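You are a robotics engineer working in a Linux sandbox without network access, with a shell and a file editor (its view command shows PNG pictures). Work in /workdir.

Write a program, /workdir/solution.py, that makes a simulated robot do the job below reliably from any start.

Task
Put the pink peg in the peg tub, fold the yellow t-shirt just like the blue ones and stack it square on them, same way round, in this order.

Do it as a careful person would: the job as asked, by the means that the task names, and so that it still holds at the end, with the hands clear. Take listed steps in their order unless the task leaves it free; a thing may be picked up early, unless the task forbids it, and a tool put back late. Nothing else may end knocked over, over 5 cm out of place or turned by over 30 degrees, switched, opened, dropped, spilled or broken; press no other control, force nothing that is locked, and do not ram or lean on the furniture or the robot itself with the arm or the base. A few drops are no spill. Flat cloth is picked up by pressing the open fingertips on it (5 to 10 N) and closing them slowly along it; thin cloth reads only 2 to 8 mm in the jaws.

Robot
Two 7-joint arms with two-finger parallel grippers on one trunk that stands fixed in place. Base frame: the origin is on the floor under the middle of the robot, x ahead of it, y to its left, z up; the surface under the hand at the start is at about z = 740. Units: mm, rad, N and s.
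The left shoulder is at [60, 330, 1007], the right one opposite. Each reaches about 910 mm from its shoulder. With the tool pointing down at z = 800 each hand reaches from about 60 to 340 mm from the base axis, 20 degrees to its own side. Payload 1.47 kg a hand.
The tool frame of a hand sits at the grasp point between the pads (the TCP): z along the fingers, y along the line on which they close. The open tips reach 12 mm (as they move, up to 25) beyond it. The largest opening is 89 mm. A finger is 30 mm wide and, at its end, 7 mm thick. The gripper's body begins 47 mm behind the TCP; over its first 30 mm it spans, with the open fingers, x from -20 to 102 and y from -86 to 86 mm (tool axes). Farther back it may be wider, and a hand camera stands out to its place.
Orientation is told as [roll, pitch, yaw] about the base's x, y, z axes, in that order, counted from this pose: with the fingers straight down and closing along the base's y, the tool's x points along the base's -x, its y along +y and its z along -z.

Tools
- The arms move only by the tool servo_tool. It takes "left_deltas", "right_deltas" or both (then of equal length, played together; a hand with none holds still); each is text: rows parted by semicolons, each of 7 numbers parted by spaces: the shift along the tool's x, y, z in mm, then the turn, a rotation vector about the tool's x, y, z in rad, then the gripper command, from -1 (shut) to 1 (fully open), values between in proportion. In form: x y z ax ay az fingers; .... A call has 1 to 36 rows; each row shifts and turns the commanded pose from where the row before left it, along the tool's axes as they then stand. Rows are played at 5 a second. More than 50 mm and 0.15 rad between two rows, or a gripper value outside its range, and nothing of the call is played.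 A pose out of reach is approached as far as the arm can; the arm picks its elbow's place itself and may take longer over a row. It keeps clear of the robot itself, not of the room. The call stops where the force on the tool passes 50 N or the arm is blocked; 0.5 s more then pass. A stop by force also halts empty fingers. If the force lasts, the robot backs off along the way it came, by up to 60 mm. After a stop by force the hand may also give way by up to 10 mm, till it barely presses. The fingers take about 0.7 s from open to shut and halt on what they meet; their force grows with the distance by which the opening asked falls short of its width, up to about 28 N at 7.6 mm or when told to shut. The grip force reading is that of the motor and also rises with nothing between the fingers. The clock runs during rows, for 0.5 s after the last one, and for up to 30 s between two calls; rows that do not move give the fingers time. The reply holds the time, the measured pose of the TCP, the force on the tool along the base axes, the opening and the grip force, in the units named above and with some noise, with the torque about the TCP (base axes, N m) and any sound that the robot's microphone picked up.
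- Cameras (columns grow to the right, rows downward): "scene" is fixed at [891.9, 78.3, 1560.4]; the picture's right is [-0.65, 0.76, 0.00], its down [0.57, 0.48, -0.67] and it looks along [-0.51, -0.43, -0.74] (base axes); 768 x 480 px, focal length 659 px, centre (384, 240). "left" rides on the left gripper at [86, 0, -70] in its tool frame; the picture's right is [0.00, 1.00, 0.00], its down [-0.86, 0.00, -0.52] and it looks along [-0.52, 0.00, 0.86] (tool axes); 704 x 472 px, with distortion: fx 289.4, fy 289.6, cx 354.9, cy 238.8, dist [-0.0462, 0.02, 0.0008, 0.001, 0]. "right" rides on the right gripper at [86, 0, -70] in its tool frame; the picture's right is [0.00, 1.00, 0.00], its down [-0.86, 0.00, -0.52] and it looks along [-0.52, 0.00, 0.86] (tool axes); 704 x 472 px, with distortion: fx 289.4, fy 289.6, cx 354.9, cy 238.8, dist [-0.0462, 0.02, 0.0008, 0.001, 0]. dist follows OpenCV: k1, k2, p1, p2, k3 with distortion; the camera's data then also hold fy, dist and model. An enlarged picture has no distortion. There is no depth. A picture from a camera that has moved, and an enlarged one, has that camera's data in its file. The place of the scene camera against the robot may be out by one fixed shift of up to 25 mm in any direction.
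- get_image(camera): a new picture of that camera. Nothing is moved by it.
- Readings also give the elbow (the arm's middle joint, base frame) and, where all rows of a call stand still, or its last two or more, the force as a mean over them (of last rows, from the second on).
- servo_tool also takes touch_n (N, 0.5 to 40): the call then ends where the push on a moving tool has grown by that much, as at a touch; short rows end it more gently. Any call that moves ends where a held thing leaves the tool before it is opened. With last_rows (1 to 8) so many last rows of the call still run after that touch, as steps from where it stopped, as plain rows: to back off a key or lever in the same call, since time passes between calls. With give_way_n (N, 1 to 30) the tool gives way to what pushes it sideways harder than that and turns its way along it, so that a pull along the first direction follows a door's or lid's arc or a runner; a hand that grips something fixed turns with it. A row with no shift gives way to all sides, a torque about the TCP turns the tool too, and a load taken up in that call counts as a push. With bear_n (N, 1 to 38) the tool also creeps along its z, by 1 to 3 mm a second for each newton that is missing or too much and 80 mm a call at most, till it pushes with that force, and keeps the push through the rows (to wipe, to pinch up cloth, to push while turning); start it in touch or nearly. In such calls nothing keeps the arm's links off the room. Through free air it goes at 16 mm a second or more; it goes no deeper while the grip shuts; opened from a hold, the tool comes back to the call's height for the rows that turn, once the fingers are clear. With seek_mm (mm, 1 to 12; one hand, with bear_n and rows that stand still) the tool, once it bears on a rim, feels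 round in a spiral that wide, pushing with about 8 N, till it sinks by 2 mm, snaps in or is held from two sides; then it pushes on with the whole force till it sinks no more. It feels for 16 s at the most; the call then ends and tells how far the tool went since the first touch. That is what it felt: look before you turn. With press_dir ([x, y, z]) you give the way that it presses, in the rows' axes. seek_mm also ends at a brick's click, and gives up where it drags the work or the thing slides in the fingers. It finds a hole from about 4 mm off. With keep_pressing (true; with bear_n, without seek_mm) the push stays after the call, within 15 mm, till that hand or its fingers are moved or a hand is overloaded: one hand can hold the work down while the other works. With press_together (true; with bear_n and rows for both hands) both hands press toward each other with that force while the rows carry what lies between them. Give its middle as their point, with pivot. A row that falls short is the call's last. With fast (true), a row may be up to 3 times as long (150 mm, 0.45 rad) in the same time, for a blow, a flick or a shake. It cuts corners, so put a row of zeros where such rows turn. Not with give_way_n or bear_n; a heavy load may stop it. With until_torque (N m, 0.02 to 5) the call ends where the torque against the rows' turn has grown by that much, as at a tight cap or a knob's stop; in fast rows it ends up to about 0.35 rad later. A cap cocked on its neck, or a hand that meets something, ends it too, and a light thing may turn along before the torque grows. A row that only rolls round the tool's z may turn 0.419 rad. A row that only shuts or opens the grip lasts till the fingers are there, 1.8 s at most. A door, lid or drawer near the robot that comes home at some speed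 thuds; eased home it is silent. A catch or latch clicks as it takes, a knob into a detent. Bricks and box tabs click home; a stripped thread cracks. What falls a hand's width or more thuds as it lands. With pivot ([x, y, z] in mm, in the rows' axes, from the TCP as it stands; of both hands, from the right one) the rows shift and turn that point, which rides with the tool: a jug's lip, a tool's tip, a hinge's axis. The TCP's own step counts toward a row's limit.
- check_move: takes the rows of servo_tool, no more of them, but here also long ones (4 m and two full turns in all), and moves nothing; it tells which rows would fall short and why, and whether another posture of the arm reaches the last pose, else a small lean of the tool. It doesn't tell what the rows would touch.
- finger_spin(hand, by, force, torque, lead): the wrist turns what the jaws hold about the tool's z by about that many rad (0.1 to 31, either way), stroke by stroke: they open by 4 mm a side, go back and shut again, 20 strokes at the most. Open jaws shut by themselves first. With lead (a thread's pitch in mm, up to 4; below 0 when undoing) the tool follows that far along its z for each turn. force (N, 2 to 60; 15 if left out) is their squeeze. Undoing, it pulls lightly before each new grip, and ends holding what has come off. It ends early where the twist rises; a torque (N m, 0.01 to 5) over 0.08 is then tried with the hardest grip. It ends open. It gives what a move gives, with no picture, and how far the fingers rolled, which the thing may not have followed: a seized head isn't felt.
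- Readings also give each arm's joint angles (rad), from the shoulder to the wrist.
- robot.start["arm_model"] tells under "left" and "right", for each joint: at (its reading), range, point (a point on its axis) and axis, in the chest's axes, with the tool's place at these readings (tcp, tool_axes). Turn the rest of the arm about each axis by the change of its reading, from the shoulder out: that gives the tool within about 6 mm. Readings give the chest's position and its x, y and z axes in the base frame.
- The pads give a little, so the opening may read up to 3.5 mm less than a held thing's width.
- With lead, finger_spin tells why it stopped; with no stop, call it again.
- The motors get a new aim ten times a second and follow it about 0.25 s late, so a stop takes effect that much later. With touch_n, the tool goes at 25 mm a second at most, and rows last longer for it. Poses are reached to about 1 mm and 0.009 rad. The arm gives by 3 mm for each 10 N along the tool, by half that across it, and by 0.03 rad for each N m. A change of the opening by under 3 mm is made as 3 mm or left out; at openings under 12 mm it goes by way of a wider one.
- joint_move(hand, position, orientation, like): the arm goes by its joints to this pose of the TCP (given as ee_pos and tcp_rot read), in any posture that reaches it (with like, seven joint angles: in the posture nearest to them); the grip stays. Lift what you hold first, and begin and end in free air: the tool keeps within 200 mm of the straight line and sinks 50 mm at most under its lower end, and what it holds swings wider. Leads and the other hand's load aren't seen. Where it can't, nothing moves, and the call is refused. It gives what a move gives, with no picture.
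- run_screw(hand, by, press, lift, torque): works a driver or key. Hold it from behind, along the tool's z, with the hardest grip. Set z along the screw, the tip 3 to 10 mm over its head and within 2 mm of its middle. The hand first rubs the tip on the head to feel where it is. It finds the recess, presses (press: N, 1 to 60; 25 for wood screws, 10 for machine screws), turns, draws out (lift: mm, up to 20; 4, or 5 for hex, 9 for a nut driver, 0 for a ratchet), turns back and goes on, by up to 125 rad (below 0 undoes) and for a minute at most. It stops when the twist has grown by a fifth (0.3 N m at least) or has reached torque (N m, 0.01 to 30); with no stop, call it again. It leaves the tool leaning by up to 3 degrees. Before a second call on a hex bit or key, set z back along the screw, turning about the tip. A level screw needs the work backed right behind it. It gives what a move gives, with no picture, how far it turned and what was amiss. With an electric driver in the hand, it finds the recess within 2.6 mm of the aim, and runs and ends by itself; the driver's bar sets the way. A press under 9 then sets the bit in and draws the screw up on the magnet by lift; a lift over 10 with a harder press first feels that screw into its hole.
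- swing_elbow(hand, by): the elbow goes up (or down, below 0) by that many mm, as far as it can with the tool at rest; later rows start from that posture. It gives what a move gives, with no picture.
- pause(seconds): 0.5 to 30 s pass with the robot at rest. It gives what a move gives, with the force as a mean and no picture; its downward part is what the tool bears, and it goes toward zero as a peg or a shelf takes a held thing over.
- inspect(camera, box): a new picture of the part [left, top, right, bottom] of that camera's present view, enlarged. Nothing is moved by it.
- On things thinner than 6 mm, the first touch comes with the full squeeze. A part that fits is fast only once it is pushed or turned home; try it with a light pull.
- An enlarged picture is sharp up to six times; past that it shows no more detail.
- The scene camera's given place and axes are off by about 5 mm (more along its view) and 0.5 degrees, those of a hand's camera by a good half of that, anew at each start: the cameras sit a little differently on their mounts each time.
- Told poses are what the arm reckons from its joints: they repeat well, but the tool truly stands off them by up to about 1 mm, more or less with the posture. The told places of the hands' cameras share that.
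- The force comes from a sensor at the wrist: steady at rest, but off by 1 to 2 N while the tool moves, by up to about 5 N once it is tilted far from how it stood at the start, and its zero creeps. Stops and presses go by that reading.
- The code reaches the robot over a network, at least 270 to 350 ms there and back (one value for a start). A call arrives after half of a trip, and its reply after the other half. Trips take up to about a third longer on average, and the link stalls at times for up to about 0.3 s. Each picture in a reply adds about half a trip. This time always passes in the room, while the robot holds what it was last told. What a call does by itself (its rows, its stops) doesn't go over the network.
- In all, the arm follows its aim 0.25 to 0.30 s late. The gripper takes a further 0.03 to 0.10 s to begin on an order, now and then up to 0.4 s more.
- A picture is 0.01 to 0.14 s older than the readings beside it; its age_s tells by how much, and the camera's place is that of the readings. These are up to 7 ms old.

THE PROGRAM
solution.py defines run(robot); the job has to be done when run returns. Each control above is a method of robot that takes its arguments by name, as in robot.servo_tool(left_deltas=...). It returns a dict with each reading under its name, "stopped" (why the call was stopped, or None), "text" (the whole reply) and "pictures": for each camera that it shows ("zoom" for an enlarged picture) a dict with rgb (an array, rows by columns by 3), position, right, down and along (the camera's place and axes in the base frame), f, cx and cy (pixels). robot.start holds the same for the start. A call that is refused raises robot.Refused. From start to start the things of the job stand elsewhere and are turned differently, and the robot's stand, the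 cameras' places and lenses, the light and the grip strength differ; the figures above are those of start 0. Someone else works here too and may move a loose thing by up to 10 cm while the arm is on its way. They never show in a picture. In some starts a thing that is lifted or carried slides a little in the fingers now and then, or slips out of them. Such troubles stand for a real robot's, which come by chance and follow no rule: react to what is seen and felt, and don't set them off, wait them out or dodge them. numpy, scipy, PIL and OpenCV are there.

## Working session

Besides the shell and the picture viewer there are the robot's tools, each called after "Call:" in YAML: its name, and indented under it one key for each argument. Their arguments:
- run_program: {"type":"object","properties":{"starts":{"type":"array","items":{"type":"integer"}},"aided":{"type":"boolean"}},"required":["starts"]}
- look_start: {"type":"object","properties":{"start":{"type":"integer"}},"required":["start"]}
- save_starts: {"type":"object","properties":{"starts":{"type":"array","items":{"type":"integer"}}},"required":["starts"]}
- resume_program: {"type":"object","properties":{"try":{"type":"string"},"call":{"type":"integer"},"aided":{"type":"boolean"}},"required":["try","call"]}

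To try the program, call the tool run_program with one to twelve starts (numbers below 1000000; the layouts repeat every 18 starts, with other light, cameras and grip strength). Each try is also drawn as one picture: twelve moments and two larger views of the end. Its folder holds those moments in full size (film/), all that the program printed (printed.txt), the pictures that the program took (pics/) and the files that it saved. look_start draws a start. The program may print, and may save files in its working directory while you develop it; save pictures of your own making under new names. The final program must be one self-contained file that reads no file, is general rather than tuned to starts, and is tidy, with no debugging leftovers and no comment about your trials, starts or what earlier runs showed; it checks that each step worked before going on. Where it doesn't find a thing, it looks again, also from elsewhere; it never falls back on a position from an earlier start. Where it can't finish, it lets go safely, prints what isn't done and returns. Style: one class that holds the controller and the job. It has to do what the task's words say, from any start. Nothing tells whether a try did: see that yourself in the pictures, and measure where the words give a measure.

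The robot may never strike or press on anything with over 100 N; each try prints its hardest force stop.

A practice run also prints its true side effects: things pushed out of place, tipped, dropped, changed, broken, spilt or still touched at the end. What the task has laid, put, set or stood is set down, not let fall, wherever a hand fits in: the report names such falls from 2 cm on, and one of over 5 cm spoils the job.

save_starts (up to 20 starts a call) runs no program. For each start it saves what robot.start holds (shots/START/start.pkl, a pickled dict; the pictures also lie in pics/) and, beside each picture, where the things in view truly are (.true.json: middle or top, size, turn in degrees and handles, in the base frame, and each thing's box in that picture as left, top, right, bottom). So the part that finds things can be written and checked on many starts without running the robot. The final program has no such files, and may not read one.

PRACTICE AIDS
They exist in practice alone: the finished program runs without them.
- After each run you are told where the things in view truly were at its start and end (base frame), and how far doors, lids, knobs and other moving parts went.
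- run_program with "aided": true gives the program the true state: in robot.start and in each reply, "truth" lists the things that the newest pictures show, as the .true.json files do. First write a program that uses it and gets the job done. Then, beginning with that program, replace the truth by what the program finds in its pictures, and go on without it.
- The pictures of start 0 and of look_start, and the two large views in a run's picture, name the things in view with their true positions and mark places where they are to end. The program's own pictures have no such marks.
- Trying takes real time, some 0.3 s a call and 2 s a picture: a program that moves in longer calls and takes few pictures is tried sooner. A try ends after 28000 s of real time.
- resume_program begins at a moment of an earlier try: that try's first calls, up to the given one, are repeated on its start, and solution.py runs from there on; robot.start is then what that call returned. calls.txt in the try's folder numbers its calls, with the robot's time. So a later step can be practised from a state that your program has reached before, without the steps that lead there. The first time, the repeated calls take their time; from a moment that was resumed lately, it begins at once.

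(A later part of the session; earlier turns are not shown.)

```bash
cd /workdir; sed -n 420,889p dev/core.py
```

```text
                if self.peg_in_tub():
                    return True
                self.move_peg()
            except RuntimeError as trouble:
                self.recover(trouble)
        return False

    # ------------------------------------------------------------------ handling cloth

    def pinch(self, poses, width=36):
        """Presses the open fingertips on the cloth at these poses and closes them."""
        hands = [h for h in HANDS if h in poses]
        poses = {h: self.within_reach(h, poses[h]) for h in hands}
        height = 30 if all(self.clearance(poses[h][:2]) > 28 for h in hands) else 60
        for hand in HANDS:
            self.park(hand)
        self.move({**{h: self.backed(poses[h] + 30 * UP, 140) for h in hands}, 'grip': width},
                  {**{h: poses[h] + height * UP for h in hands}, 'pace': 40})
        self.move({**{h: poses[h] - 4 * UP for h in hands}, 'pace': 5}, touch_n=4)
        gap = max(self.pose(h)[2] - poses[h][2] for h in hands) if len(hands) > 1 else 0
        self.move({'rows': 2 + int(max(gap, 0) / 3)}, {'grip': 0}, hands=hands, bear_n=7)
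        self.check_hold(hands)
        return {h: self.pose(h) for h in hands}

    def check_hold(self, hands):
        if any(self.now[h + '_grip_width'] < 0.8 for h in hands):
            raise RuntimeError('the cloth is not in the hand')

    def let_go(self, hands, width=36):
        at = {h: self.pose(h) for h in hands}
        self.move({'grip': width}, {**{h: at[h] + 30 * UP for h in hands}, 'pace': 30},
                  {h: self.backed(at[h] + 40 * UP, 130) for h in hands})

    def set_down(self, hands):
        """Lowers what these hands hold onto a free part of the table."""
        at = {h: self.pose(h) for h in hands}
        x, y, z = np.min([at[h][:3] for h in hands], 0)
        shift = (max(self.edge + 10 + (z - TABLE) / 3 - x, 0), max(self.free_from() - 10 - y, 0))
        if max(shift) > 5 or z > TABLE + 100:
            high = max(TABLE + 100 - z, 0)
            self.move({h: at[h] + high * UP for h in hands}, {h: self.shifted(at[h], shift, high) for h in hands},
                      {h: self.shifted(at[h], shift, TABLE + 100 - z) for h in hands})
        self.move({**{h: self.shifted(at[h], shift, TABLE + 5 - z) for h in hands}, 'pace': 5}, touch_n=3)

    def recover(self, trouble):
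        """Lifts the empty hands, then sets down whatever is held and lets go of it."""
        print('retrying:', trouble)
        holding = [h for h in HANDS if self.grip[h] == 0 and self.now[h + '_grip_width'] > 0.8]
        empty = [h for h in HANDS if h not in holding and (self.grip[h] == 0 or self.pose(h)[2] < TABLE + 130)]
        for action, hands in [(self.let_go, empty), (self.set_down, holding), (self.let_go, holding)]:
            try:
                if hands:
                    action(hands)
            except RuntimeError as further:
                print('while letting go:', further)

    def free_from(self):
        """The least y for a hand beside the pile and the tub."""
        return max(self.seen[colour][:, 1].max() for colour in ('blue', 'green')) + 40

    def pair(self, middle, heading, span, z, turns):
        """Poses of two hands; heading points from the right one to the left, turns are their yaws against it."""
        return {h: self.leaning(h, middle + side * span / 2 * self.along(heading), z, heading + turns[h])
                for h, side in ((LEFT, 1), (RIGHT, -1))}

    def pair_poses(self, left, right, turn=0.0):
        """Pinch poses for two points; they close along the line between them, turned outward by turn. Or None."""
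        heading = self.heading(left - right)
        poses = {h: self.pinch_pose(h, xy, heading + side * turn, 1.5 if turn == 0 else 0.8)
                 for h, xy, side in ((LEFT, left, 1), (RIGHT, right, -1))}
        return poses if left[1] > right[1] - 110 and all(p is not None for p in poses.values()) else None

    def hang(self, poses):
        """Lifts the cloth by two points and draws it taut between them; gives the span and the hands' turns."""
        at = self.pinch(poses)
        between = at[LEFT][:2] - at[RIGHT][:2]
        span, heading = np.linalg.norm(between), PI / 2 + self.wrap(self.heading(between) - PI / 2)
        start = (at[LEFT][:2] + at[RIGHT][:2]) / 2
        turns = {h: at[h][3] - heading for h in HANDS}
        self.move({**{h: at[h] + 60 * UP for h in HANDS}, 'pace': 30})
        self.check_hold(HANDS)
        end = np.array([self.edge + 130, max(0, self.free_from() + span / 2)])
        self.move(*[self.pair(start + (end - start) * t, heading + (PI / 2 - heading) * t, span - 10,
                              TABLE + 60 + 400 * t, turns) for t in (0.25, 0.5, 0.75, 1)])
        self.check_hold(HANDS)
        end[1] = max(0, self.free_from() + 280)
        self.move({**self.pair(end, PI / 2, 560, TABLE + 460, turns), 'pace': 5}, touch_n=2.2)
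        return self.pose(LEFT)[1] - self.pose(RIGHT)[1] - 6, turns

    def lay(self, span, turns):
        """Lays the hanging cloth down by drawing it toward the robot; gives where the held points end."""
        end = np.array([self.edge + 15, max(0, self.free_from() + span / 2)])
        end[0] -= np.clip((440 - self.farthest(end, span, turns)) / 2, 0, 50)
        path = [(self.farthest(end, span, turns), 452), (45, 45), (0, 9)]
        self.move(*[{**self.pair(end + (d, 0), PI / 2, span, TABLE + z, turns), 'pace': 48 if z > 450 else 35}
                    for d, z in path])
        return self.end_lay()

    def farthest(self, end, span, turns):
        return next((far for far in range(460, 0, -10) if all(
            p is not None for p in self.pair(end + (far, 0), PI / 2, span, TABLE + 452, turns).values())), 0)

    def shirt_place(self):
        """The frame at the collar of the spread shirt, heading to its hem; askew if that brings the hem in reach."""
        options = []
        for heading in np.arange(0, -0.31, -0.05):
            frame = (np.array([self.edge + 5 - 70 * heading, max(0, self.free_from() + 230)]), heading)
            corners = {h: self.world(frame, side * BODY / 2, LENGTH) for h, side in ((LEFT, 1), (RIGHT, -1))}
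            distance = max(np.linalg.norm(corners[h] - self.shoulder[h][:2]) for h in HANDS)
            if heading == 0 or self.clearance(corners[RIGHT]) > 55:
                options.append((max(distance, 850), -heading, frame))
        return min(options)[2]

    def lay_away(self, span, turns):
        """Draws the shirt by its hem over the table's edge, away from the robot, till the collar is on the table."""
        frame = self.shirt_place()
        steps = []
        for d, z in [(-45, 452), (-45, 365), (110, 300), (300, 130), (395, 50), (LENGTH - 7, 9)]:
            poses = self.pair(self.world(frame, 0, d), frame[1] + PI / 2, span, TABLE + z, turns)
            steps.append({h: self.lifted_clear(self.within_reach(h, poses[h]), TABLE) for h in HANDS})
        self.move(steps[0], {'rows': 3}, *[{**step, 'pace': 30} for step in steps[1:]])
        return self.end_lay()

    def lay_sideways(self, span, turns):
        """Lays the held hem down along x, the right hand nearer, so that the hands can change corners."""
        end = np.array([self.edge + 25 + span / 2, max(40, self.free_from() + 10)])
        turns = {h: np.clip(turns[h], PI / 2, PI + 0.5) for h in HANDS}
        starts = [self.pair(end + (0, far), 0, span, TABLE + LENGTH, turns) for far in range(300, 0, -10)]
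        self.move(self.pair(end + (0, 100), PI / 4, span, TABLE + LENGTH + 10, turns),
                  next((s for s in starts if all(p is not None for p in s.values())), starts[-1]),
                  {**self.pair(end + (0, 45), 0, span, TABLE + 45, turns), 'pace': 40},
                  {**self.pair(end, 0, span, TABLE + 9, turns), 'pace': 30})
        return self.end_lay()

    def end_lay(self):
        self.check_hold(HANDS)
        ends = [self.pose(h)[:2] for h in HANDS]
        self.let_go(HANDS)
        return ends

    def string_out(self, mask):
        """Lifts the cloth by an outlying point and lays it in a line, with that point at the left end."""
        outline, middle = self.outline(mask)[::8], self.points(mask).mean(0)
        spots = (self.inside(mask, p) for p in outline[np.argsort(-np.linalg.norm(outline - middle, axis=1))])
        spots = itertools.chain(filter(None, spots), [(self.seen['blue'].mean(0), 0)])
        poses = ((h, self.pinch_pose(h, xy, inward + PI / 2, z=self.floor(xy) + 3)) for xy, inward in spots for h in HANDS)
        hand, pose = next(((h, pose) for h, pose in poses if pose is not None), (LEFT, None))
        at = self.pinch({hand: pose})[hand]
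        self.move({hand: at + 120 * UP})
        self.check_hold([hand])
        start = np.array([self.edge + 120, max(self.free_from() + 20, -240)])
        path = [(start + (0, 100), 540), (start, 520), (start + (0, 440), 50), (start + (0, 480), 9)]
        if hand == RIGHT:
            path = [(np.minimum(p, (np.inf, 330)), z) for p, z in path]
        self.move({hand: self.leaning(hand, (at[:2] + path[0][0]) / 2, TABLE + 400)},
                  *[{hand: self.leaning(hand, p, TABLE + z), 'pace': 45} for p, z in path])
        self.check_hold([hand])
        self.let_go([hand])

    def inside(self, mask, corner, least=13):
        """The spot that lies a little way into the cloth from a corner, clear of pile and tub, and that way."""
        points = self.points(mask)
        inward = self.unit(points[np.linalg.norm(points - corner, axis=1) < 35].mean(0) - corner)
        return next(((corner + depth * inward, self.heading(inward)) for depth in range(least, 64, 4)
                     if self.clearance(corner + depth * inward) > 38), None)

    # ------------------------------------------------------------------ spreading

    def local(self, points, frame):
        """Points as (to the left, up the shirt) in a frame of (origin, heading of the shirt's axis)."""
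        return (points - frame[0]) @ np.stack([self.along(frame[1] + PI / 2), self.along(frame[1])], 1)

    def world(self, frame, u, v):
        return frame[0] + u * self.along(frame[1] + PI / 2) + v * self.along(frame[1])

    def find_hem(self, mask):
        """The frame at the middle of the hem, if one end of the patch is as wide and square as the body."""
        points, cells = self.points(mask), BODY * 130 / CELL ** 2
        options = []
        for heading in np.radians(np.arange(-180, 180, 1.5)):
            u, v = self.local(points, (0, heading)).T
            start = np.partition(v, 250)[250] - 3
            end = v < start + 130
            middle = np.median(u[end])
            fitting = (end & (v > start) & (abs(u - middle) < BODY / 2)).sum()
            if v.max() - start > 230:
                options.append(((cells + end.sum() - 2 * fitting) / cells, heading, middle, start))
        misfit, heading, middle, start = min(options, default=(1, 0, 0, 0))
        return (self.world((0, heading), middle, start), heading) if misfit < 0.075 else None

    def sides(self, mask, frame, depths):
        """The right and the left border of the patch at these depths up the shirt."""
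        u, v = self.local(self.points(mask), frame).T
        bands = [u[abs(v - depth) < 3] for depth in depths]
        return np.array([(b.min() - 1, b.max() + 1) if len(b) else (0, 0) for b in bands]).T

    def aligned(self, frame, depths, offsets):
        """The frame, moved and turned so that its axis follows these offsets."""
        slope, shift = np.polyfit(depths, offsets, 1)
        return self.world(frame, shift, 0), frame[1] + np.arctan(slope)

    def lies_flat(self, mask, hem):
        """The frame along the body's middle if the shirt lies open from hem to collar, else None."""
        depths = np.arange(30, 221, 10)
        right, left = self.sides(mask, hem, depths)
        frame = self.aligned(hem, depths, (left + right) / 2)
        u, v = self.local(self.points(mask), frame).T
        length = v[abs(u) < 70].max()
        shoulders = self.sides(mask, frame, length - np.array([150, 110, 70]))
        flat = (np.median(left - right) > BODY - 14 and length > LENGTH - 60 and v.max() < length + 12
                and shoulders[0].max() < -110 and shoulders[1].min() > 110)
        return frame if flat else None

    def shows_print(self, view, frame, depths):
        """Whether, at these depths up the shirt, its middle has rows that are darker than the cloth beside them."""
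        shade = cv2.GaussianBlur(view[..., 1].astype(np.float32), (0, 0), 1)
        u, v = np.meshgrid(np.arange(-80, 81, 2), np.arange(*depths, 2))
        cells = (self.world(frame, u[..., None], v[..., None]) - (MAP_X[0], MAP_Y[0])) / CELL
        rows = shade[cells[..., 0].round().astype(int), cells[..., 1].round().astype(int)]
        ratio = rows[:, abs(u[0]) < 40].mean(1) / rows[:, abs(u[0]) > 60].mean(1)
        return np.sort(ratio)[:15].mean() < 0.91 * np.percentile(ratio, 80)

    def hem_corners(self, mask, hem, depth=9):
        """Spots just inside the left and the right end of the hem."""
        u, v = self.local(self.outline(mask), hem).T
        ends = [u[np.argmax(np.where(v < v.min() + 100, side * u - v, -1e3))] - side * 18 for side in (1, -1)]
        return [self.world(hem, end, v[abs(u - end) < 4].min(initial=v.min() + 100) + depth) for end in ends]

    def corners(self, mask):
        """The corners of the patch's hull, each with its angle."""
        hull = cv2.convexHull(cv2.findNonZero(mask))
        filled = self.points(cv2.fillConvexPoly(np.zeros_like(mask), hull, 1))
        corners = cv2.approxPolyDP(hull, 6, True)[:, 0, ::-1] * CELL + (MAP_X[0], MAP_Y[0])
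        return [(c, 2 * (np.linalg.norm(filled - c, axis=1) < 70).sum() * (CELL / 70) ** 2) for c in corners]

    def far_pair(self, mask, last):
        """Pinch poses for two corners that lie far apart and far from the line that was held last, or None."""
        def worth(pair):
            (a, angle_a), (b, angle_b) = pair
            if last is None:
                return np.linalg.norm(a - b)
            depths = abs(self.local(np.array([a, b]), (last[1], self.heading(last[0] - last[1])))[:, 0])
            return depths.sum() + 0.3 * np.linalg.norm(a - b) - 150 * (angle_a + angle_b)

        def held(corner):
            return last is not None and min(np.linalg.norm(corner - end) for end in last) < 90

        corners = sorted(self.corners(mask), key=lambda c: -c[0][1])
        if last is not None:
            limit = max(2.3, sorted(angle for _, angle in corners)[1] + 0.01)
            corners = [(c, angle) for c, angle in corners if angle < limit or held(c)]
        for (a, _), (b, _) in sorted(itertools.combinations(corners, 2), key=worth, reverse=True):
            spots = [self.inside(mask, a), self.inside(mask, b)]
            if np.linalg.norm(a - b) > 200 and not (held(a) and held(b)) and all(spots):
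                poses = self.pair_poses(spots[0][0], spots[1][0]) or self.pair_poses(spots[1][0], spots[0][0])
                if poses:
                    return poses
        return None

    def hem_poses(self, mask, hem, last, change):
        """Pinch poses for the hem's corners; with change, each hand gets the corner that the other one held."""
        corners = self.hem_corners(mask, hem)
        if min(map(self.clearance, corners)) < 25:
            return None
        if change and np.linalg.norm(corners[0] - last[0]) < np.linalg.norm(corners[1] - last[0]):
            corners = corners[::-1]
        options = (self.pair_poses(*pair, turn) for pair in (corners, corners[::-1]) for turn in (PI / 2 - 0.15, 0))
        return next(filter(None, options), None)

    def spread(self):
        """Lays the shirt out flat, front down, with its collar toward the robot; gives its patch and frame."""
        last, change, misses, hem_lays = None, False, 0, 0
        for _ in range(self.cycles):
            try:
                mask, view = self.find('yellow')
                hem = self.find_hem(mask)
                frame = hem and self.lies_flat(mask, hem)
                front_up = bool(frame) and self.shows_print(view, frame, (180, 320))
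                lengthwise = bool(frame) and abs(self.wrap(frame[1] - PI)) < 0.5
                if lengthwise and not front_up and -30 < self.world(frame, 0, LENGTH)[0] - self.edge < 90:
                    return mask, frame
                poses = hem and (frame or hem_lays < 3) and self.hem_poses(mask, hem, last, change)
                change = bool(poses) and front_up and lengthwise
                hem_lays = hem_lays + 1 if poses and not change else 0
                if change:
                    last = self.lay_sideways(*self.hang(poses))
                elif poses:
                    last = self.lay_away(*self.hang(poses))
                else:
                    misses += 1
                    heaped = mask.sum() * CELL ** 2 < 40000
                    poses = None if heaped and misses % 4 != 2 or misses % 4 == 0 else self.far_pair(mask, last)
                    last = self.lay(*self.hang(poses)) if poses else self.string_out(mask)
                self.expect_shirt(170 if change else 230)
            except RuntimeError as trouble:
                last, change = None, False
                self.recover(trouble)
        raise RuntimeError('the shirt would not lie flat')

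    def expect_shirt(self, depth):
        self.seen['yellow'] = np.array([[self.edge + depth, max(0, self.free_from() + 200)]])

    # ------------------------------------------------------------------ folding

    def fold_over(self, poses, shifts):
        """Pinches the cloth and carries it over in an arc by these shifts."""
        at = self.pinch(poses)
        self.move(*[{'pace': 40, **{h: self.shifted(at[h], shifts[h] * (t / 2 + (1 - np.cos(PI * t)) / 4),
                                                    0.42 * np.linalg.norm(shifts[h]) * np.sin(PI * t) + 8 * t)
                                    for h in poses}} for t in np.linspace(0, 1, 9)[1:]])
        self.check_hold(poses)
        self.let_go(list(poses), 30)

    def flap(self, mask, frame, side, lines, depth):
        """The hem corner and the sleeve, as far as they lie beyond their fold lines: each a spot and its shift."""
        outline = self.outline(mask)
        u, v = self.local(outline, frame).T
        corner = np.argmax(np.where(v < 100, side * u - v, -1e3))
        border = side * min(side * self.sides(mask, frame, v[corner] + np.array([10, 20, 30]))[(side + 1) // 2])
        sleeve = np.argmax(np.where((v > 270) & (v < 390), side * u - 0.2 * abs(v - 340), -1e3))
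        tip = self.inside(mask, outline[sleeve], depth + 7)
        spots = [(border - side * depth, v[corner] + 18), self.local(tip[0], frame) if tip else (u[sleeve], v[sleeve])]
        return [(self.world(frame, *spot), (2 * (line - spot[0]) + side * 18) * self.along(frame[1] + PI / 2))
                for spot, line in zip(spots, lines) if side * (spot[0] - line) > 28]

    def fold_side(self, mask, frame, side, lines):
        """Folds in what lies beyond the lines at the hem and at the sleeve; gives the new patch."""
        for attempt in range(5):
            parts = self.flap(mask, frame, side, lines, 8 + 3 * attempt)
            if not parts:
                return mask
            try:
                for xy, shift in parts:
                    poses = {h: self.pinch_pose(h, xy, frame[1] + PI / 2, 0.8) for h in HANDS}
                    hand = min(HANDS, key=lambda h: np.inf if poses[h] is None else
                               np.linalg.norm(xy + shift / 2 - self.shoulder[h][:2]))
                    self.fold_over({hand: poses[hand]}, {hand: shift})
            except RuntimeError as trouble:
                self.recover(trouble)
            mask, _ = self.find('yellow')
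        raise RuntimeError('a side of the shirt would not fold in')

    def side_by_side(self, spots, heading, goal):
        """Pinch poses for two spots that close along heading; a hand that is short of reach for the way leans in."""
        poses = {h: np.array([*spot, TABLE + 5, heading + PI + side * (PI / 2 - 0.1), 0, 0])
                 for h, side, spot in zip(HANDS, (1, -1), spots)}
        there = self.carried(poses, goal, 30)
        short = [h for h in HANDS if not (self.reaches(h, poses[h] + 30 * UP) and self.reaches(h, there[h]))]
        for hand in short:
            poses[hand] = self.pinch_pose(hand, poses[hand][:2], heading, 0.6, least_tilt=0.35 + 0.1 * len(short))
        return poses

    def end_of(self, mask, frame, u):
        """How far the patch reaches along the frame's axis, that far to its left."""
        across, up = self.local(self.points(mask), frame).T
        return up[abs(across - u) < 4].max(initial=0)

    def pinch_shoulders(self, mask, frame):
        """Pinches both shoulders of the strip, each with its flap."""
        for attempt in range(3):
            right, left = self.sides(mask, frame, [self.end_of(mask, frame, 0) - 55])[:, 0]
            middle, half = (left + right) / 2, max((left - right) / 2 - 17, 66)
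            spots = [self.world(frame, u, self.end_of(mask, frame, u) - self.nip - 5 * attempt)
                     for u in (middle - half, middle + half)]
            try:
                return self.pinch(self.side_by_side(spots, self.wrap(frame[1] + PI), self.world(frame, 0, 190)), 40)
            except RuntimeError as trouble:
                self.recover(trouble)
                mask, _ = self.find('yellow')
        raise RuntimeError('the shoulders would not be pinched')

    def fold_half(self, mask, frame):
        """Lifts the strip by its shoulders, which draws the hem nearer, and lays the shoulders over on the hem."""
        at = self.pinch_shoulders(mask, frame)
        heading = self.wrap(frame[1] + PI)
        start = (at[LEFT][:2] + at[RIGHT][:2]) / 2
        top = start + (self.edge - 20 - start[0]) * self.along(heading)
        self.move(*[{**self.carried(at, start + t * (top - start), z), 'pace': 30}
                    for t, z in ((0.3, 70), (1, 170), (1, 200))], {'rows': 2})
        self.check_hold(HANDS)
        self.snap('raised')
        if self.glance(LEFT, 'yellow', TABLE + 6) is None:
            raise RuntimeError('the hem is not to be seen')
        u, v = self.local(self.seen['yellow'], (top, heading)).T
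        hem = np.percentile(v[abs(u) < 70], 99.5)
        middle = np.percentile(u[v > hem - 50], (2, 98)).mean()
        self.log('  HEM', top, hem, middle, self.world((top, heading), middle, hem), self.shirt())

        def step(d, z, pace):
            poses = self.carried(at, self.world((top, heading), middle * min(d / hem, 1), d), z)
            return {**poses, 'pace': pace}

        self.move(*[step((hem - self.short) * np.sin(a), self.drop + (200 - self.drop) * np.cos(a), 30)
                    for a in np.linspace(0, PI / 2, 7)[1:]])
        self.check_hold(HANDS)
        self.snap('over')
        if self.wipe:
            self.move({'grip': 44}, step(hem + 40, self.drop - 4, 12))
        self.let_go(HANDS, 44)
        self.seen['yellow'] = self.world((top, heading), 0, hem - 110)[None]
        return heading

    def fold(self, mask, frame, size):
        """Folds the flat shirt to the pile's size, less what its creases will settle by; gives its heading."""
        half = size[1] / 2 - 7
        mask = self.fold_side(mask, frame, 1, (half, half))
        depths = np.arange(30, 221, 10)
        frame = self.aligned(frame, depths, self.sides(mask, frame, depths)[0] + BODY / 2)
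        crease = self.sides(mask, frame, [30, 50, 70, 300, 320, 340])[1].reshape(2, 3).mean(1)
        mask = self.fold_side(mask, frame, -1, np.clip((crease - half) / 2, -10, 10) - half)
        depths = np.arange(30, 361, 10)
        return self.fold_half(mask, self.aligned(frame, depths, self.sides(mask, frame, depths).mean(0)))

    # ------------------------------------------------------------------ stacking

    def find_pile(self):
        """The frame at the middle of the pile's fold edge, heading to its collar, and its length and width."""
        mask, _ = self.find('blue', TABLE + 25)
        middle, heading, length, width = self.box(self.points(mask))
        v = self.local(self.points(mask), (middle, heading))[:, 1]
        if (v > length / 2 - 25).sum() > (v < 25 - length / 2).sum():
            heading += PI
        return (middle - length / 2 * self.along(heading), self.wrap(heading)), (length, width)

    def stack(self, heading):
        """Lifts the folded shirt by its collar end, through all its layers, and lays it on the pile."""
        frame, length, width = self.find_package(heading)
        pile, size = self.find_pile()
        held = 200 - self.inset
        spots = [self.world(frame, side * max(width / 2 - 24, 64), held) for side in (1, -1)]
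        goal = held + (size[0] - length) / 2
        at = self.pinch(self.side_by_side(spots, frame[1], self.world(pile, 0, goal)), 40)
        offset = self.local((at[LEFT][:2] + at[RIGHT][:2]) / 2, frame)[0]

        def step(place, v, z, pace):
            poses = self.carried(at, self.world(place, offset, v), z, place[1] - frame[1])
            return {**{h: self.within_reach(h, poses[h]) for h in HANDS}, 'pace': pace}

        high = held + PILE + 35
        self.move(step(frame, held - 10, 50, 25), step(frame, 70, held - 30, 30), step(frame, 30, high, 30))
        self.check_hold(HANDS)
        self.snap('lift')
        self.move(step(pile, -15, high, 30), {'rows': 5}, step(pile, -5, PILE + held - 15, 25),
                  step(pile, goal - 55, PILE + 62, 25), step(pile, goal - 6, PILE + 22, 20), step(pile, goal, PILE + 6, 10))
        self.check_hold(HANDS)
        self.snap('down')
        self.let_go(HANDS, 40)
        return pile, size

    def find_package(self, heading):
        """The frame at the middle of the folded shirt's fold edge, heading to its collar, its length and width."""
        mask, _ = self.find('yellow', TABLE + 15)
        frame = (self.points(mask).mean(0), heading)
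        depths = np.arange(-80, 41, 10)
        for _ in range(2):
            frame = self.aligned(frame, depths, self.sides(mask, frame, depths).mean(0))
        u, v = self.local(self.points(mask), frame).T
        fold, collar = np.percentile(v[abs(u) < 70], (0.5, 99.5))
        width = np.median(np.diff(self.sides(mask, frame, depths), axis=0))
        self.log('  PACKAGE', self.world(frame, 0, fold).round(), round(frame[1], 2), collar - fold, width)
        return (self.world(frame, 0, fold), frame[1]), collar - fold, width

    # ------------------------------------------------------------------ the job

    def survey(self):
        for hand in HANDS:
            self.remember(*self.top_view(self.now['pictures'][hand], TABLE + 4))
        for hand in sorted(HANDS, key=lambda h: -abs(self.pose(h)[1])):
            self.park(hand)
        self.find('green', TABLE + 20)
```

```bash
cd /workdir; cat dev/exp.py; cat dev/wrap.py; cat dev/build.sh; ls runs | tail -30; cat dev/seq.py; cat dev/ed.py; cat dev/offline.py
```

```text
STARTS = [55, 57, 59, 60, 61, 62, 64, 65, 69, 70, 58, 63]
class Exp(Dev):
    cycles = 8
def run(robot):
    s = Exp(robot); k = STARTS.index(s.start)
    s.wipe, s.drop = [(1, 24), (0, 22), (1, 14)][k % 3]; s.inset = [14, 28][k % 2]; s.nip = [9, 14][k // 2 % 2]; s.short = 10
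    s.log('VARIANT wipe', s.wipe, s.drop, 'inset', s.inset, 'nip', s.nip)
    try:
        s.survey()
        pile, size = s.find_pile(); s.log('PILE', pile, size)
        s.log('PEG', s.put_peg_away())
        try:
            flat = s.spread(); s.log('FLAT', s.n, flat and flat[1])
            heading = s.fold(*flat, size); s.log('FOLDED', s.n)
            s.measure(*s.stack(heading))
        except RuntimeError as e:
            s.recover(e)
    except Exception:
        s.log('CRASH', traceback.format_exc())

# ---------------------------------------------------------------- practice wrapper
import os, re, time, pickle, traceback
class Dev(ShirtJob):
    def __init__(s, robot):
        st = robot.start
        if 'arm_model' not in st:
            st = dict(st); st['arm_model'] = pickle.load(open('/workdir/shots/0/start.pkl', 'rb'))['arm_model']
            class R:
                start = st
                def __getattr__(self, k): return getattr(robot, k)
            super().__init__(R())
            s.grip = {h: (89 if st[h+'_grip_width'] > 80 else 0 if st[h+'_finger_force'] > 5 else st[h+'_grip_width']) for h in HANDS}
        else:
            super().__init__(robot)
        s.scene = st['pictures'].get('scene') or s.call0(robot); s.f = open('log.txt', 'w'); s.n = 0; s.t0 = time.time(); s.truth = st.get('truth'); s.k = 0; s.last = None
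        s.start = int(re.search(r'start(\d+)', os.getcwd()).group(1)); s.run_no = int(os.path.basename(os.getcwd())[:3])
    def call0(s, robot): return robot.get_image(camera='scene')['pictures']['scene']
    def log(s, *a): print(*a, file=s.f, flush=True)
    def call(s, tool, **k):
        try: r = super().call(tool, **k)
        except RuntimeError as e:
            s.log('REFUSED', e); raise
        s.n += 1
        if r.get('truth'): s.truth = r['truth']
        if tool == 'check_move': s.log('#%d check' % s.n, r['text'][:400].replace('\n', ' | '))
        elif 'left_ee_pos' in r and tool != 'get_image':
            odd = [l for l in r['text'].split('\n') if not re.match(r'(time|left_|right_|chest|left joints|right joints)', l)]
            s.log('#%d %s %.0f/%.0f' % (s.n, tool[:5], time.time()-s.t0, r['time']), *['%s f%s w%.1f j%s' % (s.pose(h)[:3].round().astype(int), np.round(r[h+'_contact_force'], 1), r[h+'_grip_width'], np.round(r[h+'_joint angles'], 1)[[0, 1, 2, 6]]) for h in HANDS], [re.sub('the force on the tool changed.*', 'touch', o)[:200] for o in odd] or '')
        return r
    def shirt(s):
        return next((t for t in s.truth or [] if t['name'].startswith('yellow')), None)
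    def px(s, p): return (int((s.y1-p[1])/CELL), int((MAP_X[-1]-100-p[0])/CELL))
    def find(s, colour, *a, **k):
        mask, view = super().find(colour, *a, **k)
        s.k += 1; c = s.points(mask).mean(0); j = int(np.clip((c[1]-MAP_Y[0])/CELL, 180, len(MAP_Y)-180)); s.y1 = MAP_Y[j+179]
        s.last = np.ascontiguousarray(view[30:-50, j-180:j+180][::-1, ::-1, ::-1]); s.name = 'v%02d_%s.png' % (s.k, colour)
        t = s.shirt(); txt = '#%d' % s.n
        if colour == 'yellow':
            pickle.dump(dict(view=cv2.imencode('.png', view)[1], truth=t, edge=s.edge, n=s.n, held=getattr(s, 'held', None)), open('v%02d.pkl' % s.k, 'wb'))
            if t:
                for i, p in enumerate(t['own_corners']): cv2.putText(s.last, 'HHSS'[i], s.px(p), 0, .4, (255, 0, 0), 1)
                cv2.putText(s.last, 'N', s.px(t['neck']), 0, .4, (255, 0, 0), 1); txt += ' %.2f' % t['lies_open']
                s.log('  truth', t['own_corners'], t['neck'], t['lies_open'], t['top_z'])
        cv2.putText(s.last, txt, (4, 30), 0, .45, (255, 255, 255), 1); cv2.imwrite(s.name, s.last)
        s.log('  FOUND', s.name, c.round(), 'area', mask.sum()*4, 'edge', s.edge)
        return mask, view
    def pinch(s, poses, *a, **k):
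        if s.last is not None:
            for h, q in poses.items():
                d = 18*s.along(q[3]+PI/2); cv2.line(s.last, s.px(q[:2]-d), s.px(q[:2]+d), (0, 255, 0) if h == LEFT else (255, 255, 255), 2)
            cv2.imwrite(s.name, s.last)
        s.log('  PINCH', {h: q.round(2).tolist() for h, q in poses.items()})
        return super().pinch(poses, *a, **k)
    def recover(s, trouble):
        s.log('  TROUBLE', trouble); return super().recover(trouble)
    cycles = 6; shot = 0
    def snap(s, name, centre=None, size=330):
        hs = [h for h in HANDS if s.grip[h] == 0]
        if centre is None:
            centre = np.mean([s.pose(h)[:3] for h in hs], 0); centre[2] = (centre[2]+TABLE)/2
        p = dict(s.scene); p.setdefault('dist', [0]*5); p.setdefault('fy', p['f'])
        u, v = s.project(p, np.array(centre, float)); r = size/2*p['f']/((np.array(centre)-p['position'])@p['along'])
        r = min(r, 235); u = np.clip(u, r, 767-r); v = np.clip(v, r, 479-r)
        im = s.call('inspect', camera='scene', box=[int(u-r), int(v-r), int(u+r), int(v+r)])['pictures']['zoom']['rgb']
        s.shot += 1; cv2.imwrite('s%02d_%s.png' % (s.shot, name), im[..., ::-1])
    def measure(s, pile, size):
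        mask, view = s.find('yellow', TABLE + 55, near=s.world(pile, 0, 115))
        u, v = s.local(s.points(mask), pile).T
        s.log('RESULT u %.0f %.0f (%.0f)  v %.0f %.0f (%.0f) fill %.2f print %s' % (u.min(), u.max(), size[1]/2, v.min(), v.max(), size[0], len(u)*4/np.ptp(u)/np.ptp(v), s.shows_print(view, pile, (10, 110))), s.shirt())
        s.snap('end', [*s.world(pile, 0, 115), 790])
cd /workdir; cat dev/core.py dev/wrap.py dev/exp.py > solution.py; python3 -m pyflakes solution.py 2>/dev/null; python3 -c "import ast;ast.parse(open('solution.py').read())"
017_start22
018_start22
019_start22
020_start22
021_start22
022_start22
023_start36
023_start37
023_start39
023_start40
023_start41
023_start42
023_start43
023_start44
023_start46
023_start47
023_start51
023_start52
024_start55
024_start57
024_start58
024_start59
024_start60
024_start61
024_start62
024_start63
024_start64
024_start65
024_start69
024_start70
import os,sys,glob,cv2,numpy as np
sys.path.insert(0,'/workdir/dev'); from mont import mont
# usage: seq.py RUN WIDTH COLS starts...
run,w,cols=sys.argv[1],int(sys.argv[2]),int(sys.argv[3]); fs=[]
for st in sys.argv[4:]:
    g=sorted(glob.glob(f'/workdir/runs/{run}_start{st}/v*_yellow.png'))
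    if os.environ.get('N'): a,b=map(int,os.environ['N'].split(':')); g=g[a:b or None]
    for i,f in enumerate(g):
        im=cv2.imread(f)[20:]; cv2.putText(im,f'{st}:'+f.split('/')[-1][1:3],(250,14),0,.55,(255,255,255),1,cv2.LINE_AA); fs.append(im)
    while len(fs)%cols: fs.append(np.zeros_like(fs[0]))
mont(fs,cols,w)
import re
class Ed:
    def __init__(s,f='/workdir/dev/core.py'): s.f=f; s.s=open(f).read()
    def span(s,name):
        m=re.search(r'    def %s\(.*?(?=\n    def |\n    @static|\n    # -----|\n\ndef |\Z)'%name,s.s,re.S); assert m,name
        return m.start(),m.end()
    def rep(s,name,new):
        a,b=s.span(name); s.s=s.s[:a]+(new.strip('\n')+'\n' if new.strip() else '')+s.s[b+(0 if new.strip() else 1):]
    def sub(s,a,b,n=1):
        assert s.s.count(a)==n or n==0 and a in s.s,(a,s.s.count(a)); s.s=s.s.replace(a,b)
    def save(s): open(s.f,'w').write(s.s)
import cv2,json,numpy as np,sys,pickle,glob
sys.path.insert(0,'/workdir/dev'); import core; from core import *
class R: start=pickle.load(open('/workdir/shots/0/start.pkl','rb'))
J=ShirtJob(R())
def pic(f):
    d=json.load(open(f.replace('.png','.json'))); d['rgb']=cv2.imread(f)[...,::-1].copy()
    d.setdefault('dist',[0]*5); d.setdefault('fy',d['f']); return d
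def load(f):
    d=pickle.load(open(f,'rb')); d['view']=cv2.imdecode(d['view'],1); return d
```

```bash
cd /workdir; diff dev/core_023.py dev/core.py | sed -n 1,260p
```

```text
22d21
< TOW = 135.0                         # height at which the folded shirt is towed
83,87c82,90
<         if pose is not None and not self.reaches(hand, pose):
<             pose = self.leaning(hand, pose[:2], pose[2], pose[3], pose[4:])
<         if pose is None:
<             raise RuntimeError(f'a pose is out of the {hand} arm\'s reach')
<         return pose
---
>         """The pose itself, or one that leans more or falls a little short of it."""
>         if pose is not None and self.reaches(hand, pose):
>             return pose
>         for short in [] if pose is None else range(0, 26, 5):
>             xy = pose[:2] - short * self.along(self.bearing(hand, pose))
>             nearer = self.leaning(hand, xy, pose[2], pose[3], pose[4:])
>             if nearer is not None and (self.tilt(nearer) < 1 or short == 25):
>                 return nearer
>         raise RuntimeError(f'a pose is out of the {hand} arm\'s reach')
95a99,110
>     def lifted_clear(self, pose, floor):
>         """The pose, raised as far as the gripper's body needs to stay off the floor."""
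>         body = np.array([(x, y, -47 - TIP) for x in (-20, 102) for y in (-70, 70)]) @ self.axes(pose)[2]
>         return pose + max(floor + 6 - pose[2] - body.min(), 0) * UP
> 
>     def carried(self, poses, place, height, turn=0.0):
>         """Two poses moved as one: their middle goes to place, and they are raised and turned."""
>         middle = np.mean([p[:2] for p in poses.values()], 0)
>         spin = np.stack([self.along(turn), self.along(turn + PI / 2)], 1)
>         return {h: np.array([*(place + spin @ (p[:2] - middle)), p[2] + height, p[3] + turn, *(spin @ p[4:])])
>                 for h, p in poses.items()}
> 
461,464c476,478
<     def free_from(self, sleeve=0):
<         """The least y for a hand beside the pile and the tub; a sleeve may stand out far from the table's edge."""
<         things = np.vstack([self.seen['blue'], self.seen['green']])
<         return (things[:, 1] + np.where(things[:, 0] > self.edge + 280, sleeve, 0)).max() + 40
---
>     def free_from(self):
>         """The least y for a hand beside the pile and the tub."""
>         return max(self.seen[colour][:, 1].max() for colour in ('blue', 'green')) + 40
498,499c512,513
<         end[0] -= np.clip((440 - self.farthest(end, span, turns, 460)) / 2, 0, 50)
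<         path = [(self.farthest(end, span, turns, 460), 452), (45, 45), (0, 9)]
---
>         end[0] -= np.clip((440 - self.farthest(end, span, turns)) / 2, 0, 50)
>         path = [(self.farthest(end, span, turns), 452), (45, 45), (0, 9)]
504,526c518,519
<     def lay_hem(self, span, turns):
<         """Sweeps the shirt over the table to open its sleeves and lays it down; with short reach, by a fling."""
<         end = np.array([self.edge + 60, max(30, self.free_from(45) + span / 2 + 5)])
<         far = self.farthest(end, span, turns, 560)
< 
<         def step(d, z, pace=35):
<             return {**self.pair(end + (d, 0), PI / 2, span, TABLE + z, turns), 'pace': pace}
< 
<         sweep = [step(far, 452, 48), step(far - 30, 395), step(far / 2, 220)]
<         if self.sweep:
<             self.move(*sweep, step(-40, 200), step(40, 452, 48))
<         if far < 430:
<             top = step(min(far - 40, 330), 480)
<             back, down = ({h: self.shifted(top[h], (d, 0), z) for h in HANDS} for d, z in ((-330, -15), (-60, -230)))
<             self.move(back, {'rows': 4})
<             self.move({**top, 'pace': 120}, {**down, 'pace': 130}, fast=True)
<         else:
<             self.move(*sweep)
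<         self.move(step(45, 45), step(0, 9, 30))
<         return self.end_lay()
< 
<     def farthest(self, end, span, turns, most):
<         return next((far for far in range(most, 0, -10) if all(
---
>     def farthest(self, end, span, turns):
>         return next((far for far in range(460, 0, -10) if all(
528a522,542
>     def shirt_place(self):
>         """The frame at the collar of the spread shirt, heading to its hem; askew if that brings the hem in reach."""
>         options = []
>         for heading in np.arange(0, -0.31, -0.05):
>             frame = (np.array([self.edge + 5 - 70 * heading, max(0, self.free_from() + 230)]), heading)
>             corners = {h: self.world(frame, side * BODY / 2, LENGTH) for h, side in ((LEFT, 1), (RIGHT, -1))}
>             distance = max(np.linalg.norm(corners[h] - self.shoulder[h][:2]) for h in HANDS)
>             if heading == 0 or self.clearance(corners[RIGHT]) > 55:
>                 options.append((max(distance, 850), -heading, frame))
>         return min(options)[2]
> 
>     def lay_away(self, span, turns):
>         """Draws the shirt by its hem over the table's edge, away from the robot, till the collar is on the table."""
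>         frame = self.shirt_place()
>         steps = []
>         for d, z in [(-45, 452), (-45, 365), (110, 300), (300, 130), (395, 50), (LENGTH - 7, 9)]:
>             poses = self.pair(self.world(frame, 0, d), frame[1] + PI / 2, span, TABLE + z, turns)
>             steps.append({h: self.lifted_clear(self.within_reach(h, poses[h]), TABLE) for h in HANDS})
>         self.move(steps[0], {'rows': 3}, *[{**step, 'pace': 30} for step in steps[1:]])
>         return self.end_lay()
> 
547c561
<         """Lifts the cloth by an outlying point and lays it in a line, with that point at the right end."""
---
>         """Lifts the cloth by an outlying point and lays it in a line, with that point at the left end."""
556,557c570,571
<         end = np.array([self.edge + 120, max(self.free_from() + 40, -200)])
<         path = [(end + (0, 400), 540), (end + (0, 500), 520), (end + (0, 40), 50), (end, 9)]
---
>         start = np.array([self.edge + 120, max(self.free_from() + 20, -240)])
>         path = [(start + (0, 100), 540), (start, 520), (start + (0, 440), 50), (start + (0, 480), 9)]
672c686,687
<         return self.pair_poses(*corners, PI / 2 - 0.15) or self.pair_poses(*corners[::-1], PI / 2 - 0.15)
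---
>         options = (self.pair_poses(*pair, turn) for pair in (corners, corners[::-1]) for turn in (PI / 2 - 0.15, 0))
>         return next(filter(None, options), None)
675c690
<         """Lays the shirt out flat, front down, with its hem toward the robot; gives its patch and frame."""
---
>         """Lays the shirt out flat, front down, with its collar toward the robot; gives its patch and frame."""
683c698,699
<                 if frame and not front_up and abs(frame[1]) < 0.3:
---
>                 lengthwise = bool(frame) and abs(self.wrap(frame[1] - PI)) < 0.5
>                 if lengthwise and not front_up and -30 < self.world(frame, 0, LENGTH)[0] - self.edge < 90:
686c702
<                 change = bool(poses) and front_up and abs(frame[1]) < 1
---
>                 change = bool(poses) and front_up and lengthwise
691c707
<                     last = self.lay_hem(*self.hang(poses))
---
>                     last = self.lay_away(*self.hang(poses))
704c720
<         self.seen['yellow'] = np.array([[self.edge + depth, max(0, self.free_from() + 180)]])
---
>         self.seen['yellow'] = np.array([[self.edge + depth, max(0, self.free_from() + 200)]])
724c740
<         tip = self.inside(mask, outline[sleeve], depth + 2)
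---
>         tip = self.inside(mask, outline[sleeve], depth + 7)
729,734d744
<     def arms_clear(self, poses):
<         """Whether the right hand stays clear of the left arm, which reaches past it."""
<         wrists = {h: self.backed(poses[h], 247 + TIP)[:2] for h in HANDS}
<         arm = (self.shoulder[LEFT][:2], self.bearing(LEFT, wrists[LEFT]))
<         return self.local(wrists[RIGHT], arm)[0] < -self.gap
< 
736,738c746,748
<         """Folds in what lies beyond the lines at hem and sleeve, with both hands at once if they have room."""
<         for attempt in range(4):
<             parts = self.flap(mask, frame, side, lines, 8 + 4 * attempt)
---
>         """Folds in what lies beyond the lines at the hem and at the sleeve; gives the new patch."""
>         for attempt in range(5):
>             parts = self.flap(mask, frame, side, lines, 8 + 3 * attempt)
741,742d750
<             options = [{h: self.pinch_pose(h, xy, frame[1] + PI / 2, 0.8) for h in HANDS} for xy, _ in parts]
<             together = {RIGHT: options[0][RIGHT], LEFT: options[-1][LEFT]}
744,750c752,756
<                 if len(parts) == 2 and all(p is not None for p in together.values()) and self.arms_clear(together):
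<                     self.fold_over(together, {RIGHT: parts[0][1], LEFT: parts[1][1]})
<                 else:
<                     for poses, (xy, shift) in zip(options, parts):
<                         hand = min(HANDS, key=lambda h: np.inf if poses[h] is None else
<                                    np.linalg.norm(xy + shift / 2 - self.shoulder[h][:2]))
<                         self.fold_over({hand: poses[hand]}, {hand: shift})
---
>                 for xy, shift in parts:
>                     poses = {h: self.pinch_pose(h, xy, frame[1] + PI / 2, 0.8) for h in HANDS}
>                     hand = min(HANDS, key=lambda h: np.inf if poses[h] is None else
>                                np.linalg.norm(xy + shift / 2 - self.shoulder[h][:2]))
>                     self.fold_over({hand: poses[hand]}, {hand: shift})
756,758c762,778
<     def fold_half(self, mask, frame, length):
<         """Lifts the hem by its corners, draws the strip nearer and folds the hem over toward the collar."""
<         u, v = self.local(self.points(mask), frame).T
---
>     def side_by_side(self, spots, heading, goal):
>         """Pinch poses for two spots that close along heading; a hand that is short of reach for the way leans in."""
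>         poses = {h: np.array([*spot, TABLE + 5, heading + PI + side * (PI / 2 - 0.1), 0, 0])
>                  for h, side, spot in zip(HANDS, (1, -1), spots)}
>         there = self.carried(poses, goal, 30)
>         short = [h for h in HANDS if not (self.reaches(h, poses[h] + 30 * UP) and self.reaches(h, there[h]))]
>         for hand in short:
>             poses[hand] = self.pinch_pose(hand, poses[hand][:2], heading, 0.6, least_tilt=0.35 + 0.1 * len(short))
>         return poses
> 
>     def end_of(self, mask, frame, u):
>         """How far the patch reaches along the frame's axis, that far to its left."""
>         across, up = self.local(self.points(mask), frame).T
>         return up[abs(across - u) < 4].max(initial=0)
> 
>     def pinch_shoulders(self, mask, frame):
>         """Pinches both shoulders of the strip, each with its flap."""
760,761c780,783
<             corners = self.local(np.array(self.hem_corners(mask, frame, 9 + 5 * attempt)), frame)
<             middle, half = corners[:, 0].mean(), max(np.ptp(corners[:, 0]) / 2 - 4, 67)
---
>             right, left = self.sides(mask, frame, [self.end_of(mask, frame, 0) - 55])[:, 0]
>             middle, half = (left + right) / 2, max((left - right) / 2 - 17, 66)
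>             spots = [self.world(frame, u, self.end_of(mask, frame, u) - self.nip - 5 * attempt)
>                      for u in (middle - half, middle + half)]
763,766c785
<                 at = self.pinch({h: np.array([*self.world(frame, middle + side * half, corner[1]), TABLE + 5,
<                                               frame[1] + PI + side * (PI / 2 - 0.2), 0, 0])
<                                  for h, side, corner in zip(HANDS, (1, -1), corners)})
<                 break
---
>                 return self.pinch(self.side_by_side(spots, self.wrap(frame[1] + PI), self.world(frame, 0, 190)), 40)
770,776c789
<         else:
<             raise RuntimeError('the hem would not be pinched')
<         hem = corners[:, 1].mean()
<         back = self.edge - 20 - self.world(frame, 0, hem)[0]
<         goal = back + 243 + 2 * (v[abs(u) < 70].max() - hem - 430) - 2 * (length - 223)
<         path = [(back / 3, 70), (back, 170), (back, 200)] + [
<             (back + (goal - back) * np.sin(a), self.drop + (200 - self.drop) * np.cos(a)) for a in np.linspace(0, PI / 2, 7)[1:]]
---
>         raise RuntimeError('the shoulders would not be pinched')
778,779c791,810
<         def step(d, z):
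<             return {**{h: self.shifted(at[h], self.world((0, frame[1]), -middle, d), z) for h in HANDS}, 'pace': 30}
---
>     def fold_half(self, mask, frame):
>         """Lifts the strip by its shoulders, which draws the hem nearer, and lays the shoulders over on the hem."""
>         at = self.pinch_shoulders(mask, frame)
>         heading = self.wrap(frame[1] + PI)
>         start = (at[LEFT][:2] + at[RIGHT][:2]) / 2
>         top = start + (self.edge - 20 - start[0]) * self.along(heading)
>         self.move(*[{**self.carried(at, start + t * (top - start), z), 'pace': 30}
>                     for t, z in ((0.3, 70), (1, 170), (1, 200))], {'rows': 2})
>         self.check_hold(HANDS)
>         self.snap('raised')
>         if self.glance(LEFT, 'yellow', TABLE + 6) is None:
>             raise RuntimeError('the hem is not to be seen')
>         u, v = self.local(self.seen['yellow'], (top, heading)).T
>         hem = np.percentile(v[abs(u) < 70], 99.5)
>         middle = np.percentile(u[v > hem - 50], (2, 98)).mean()
>         self.log('  HEM', top, hem, middle, self.world((top, heading), middle, hem), self.shirt())
> 
>         def step(d, z, pace):
>             poses = self.carried(at, self.world((top, heading), middle * min(d / hem, 1), d), z)
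>             return {**poses, 'pace': pace}
781c812,813
<         self.move(*[step(d, z) for d, z in path])
---
>         self.move(*[step((hem - self.short) * np.sin(a), self.drop + (200 - self.drop) * np.cos(a), 30)
>                     for a in np.linspace(0, PI / 2, 7)[1:]])
782a815
>         self.snap('over')
784c817
<             self.move({'grip': 44}, {**step(goal + 50, self.drop - 4), 'pace': 12})
---
>             self.move({'grip': 44}, step(hem + 40, self.drop - 4, 12))
785a819,820
>         self.seen['yellow'] = self.world((top, heading), 0, hem - 110)[None]
>         return heading
788c823
<         """Folds the flat shirt to the pile's size, less what it will widen by when it is laid over."""
---
>         """Folds the flat shirt to the pile's size, less what its creases will settle by; gives its heading."""
790c825
<         mask = self.fold_side(mask, frame, -1, (-half, -half))
---
>         mask = self.fold_side(mask, frame, 1, (half, half))
```

```bash
cd /workdir; N=0:6 python3 dev/seq.py 023 250 6 36 37 39 40 41 42; cp /tmp/m.png /tmp/m1.png; N=0:6 python3 dev/seq.py 023 250 6 43 44 46 47 51 52; cp /tmp/m.png /tmp/m2.png; python3 -c "
import cv2;print(cv2.imread('/tmp/m1.png').shape)"
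```

```text
(1458, 1500, 3)
```

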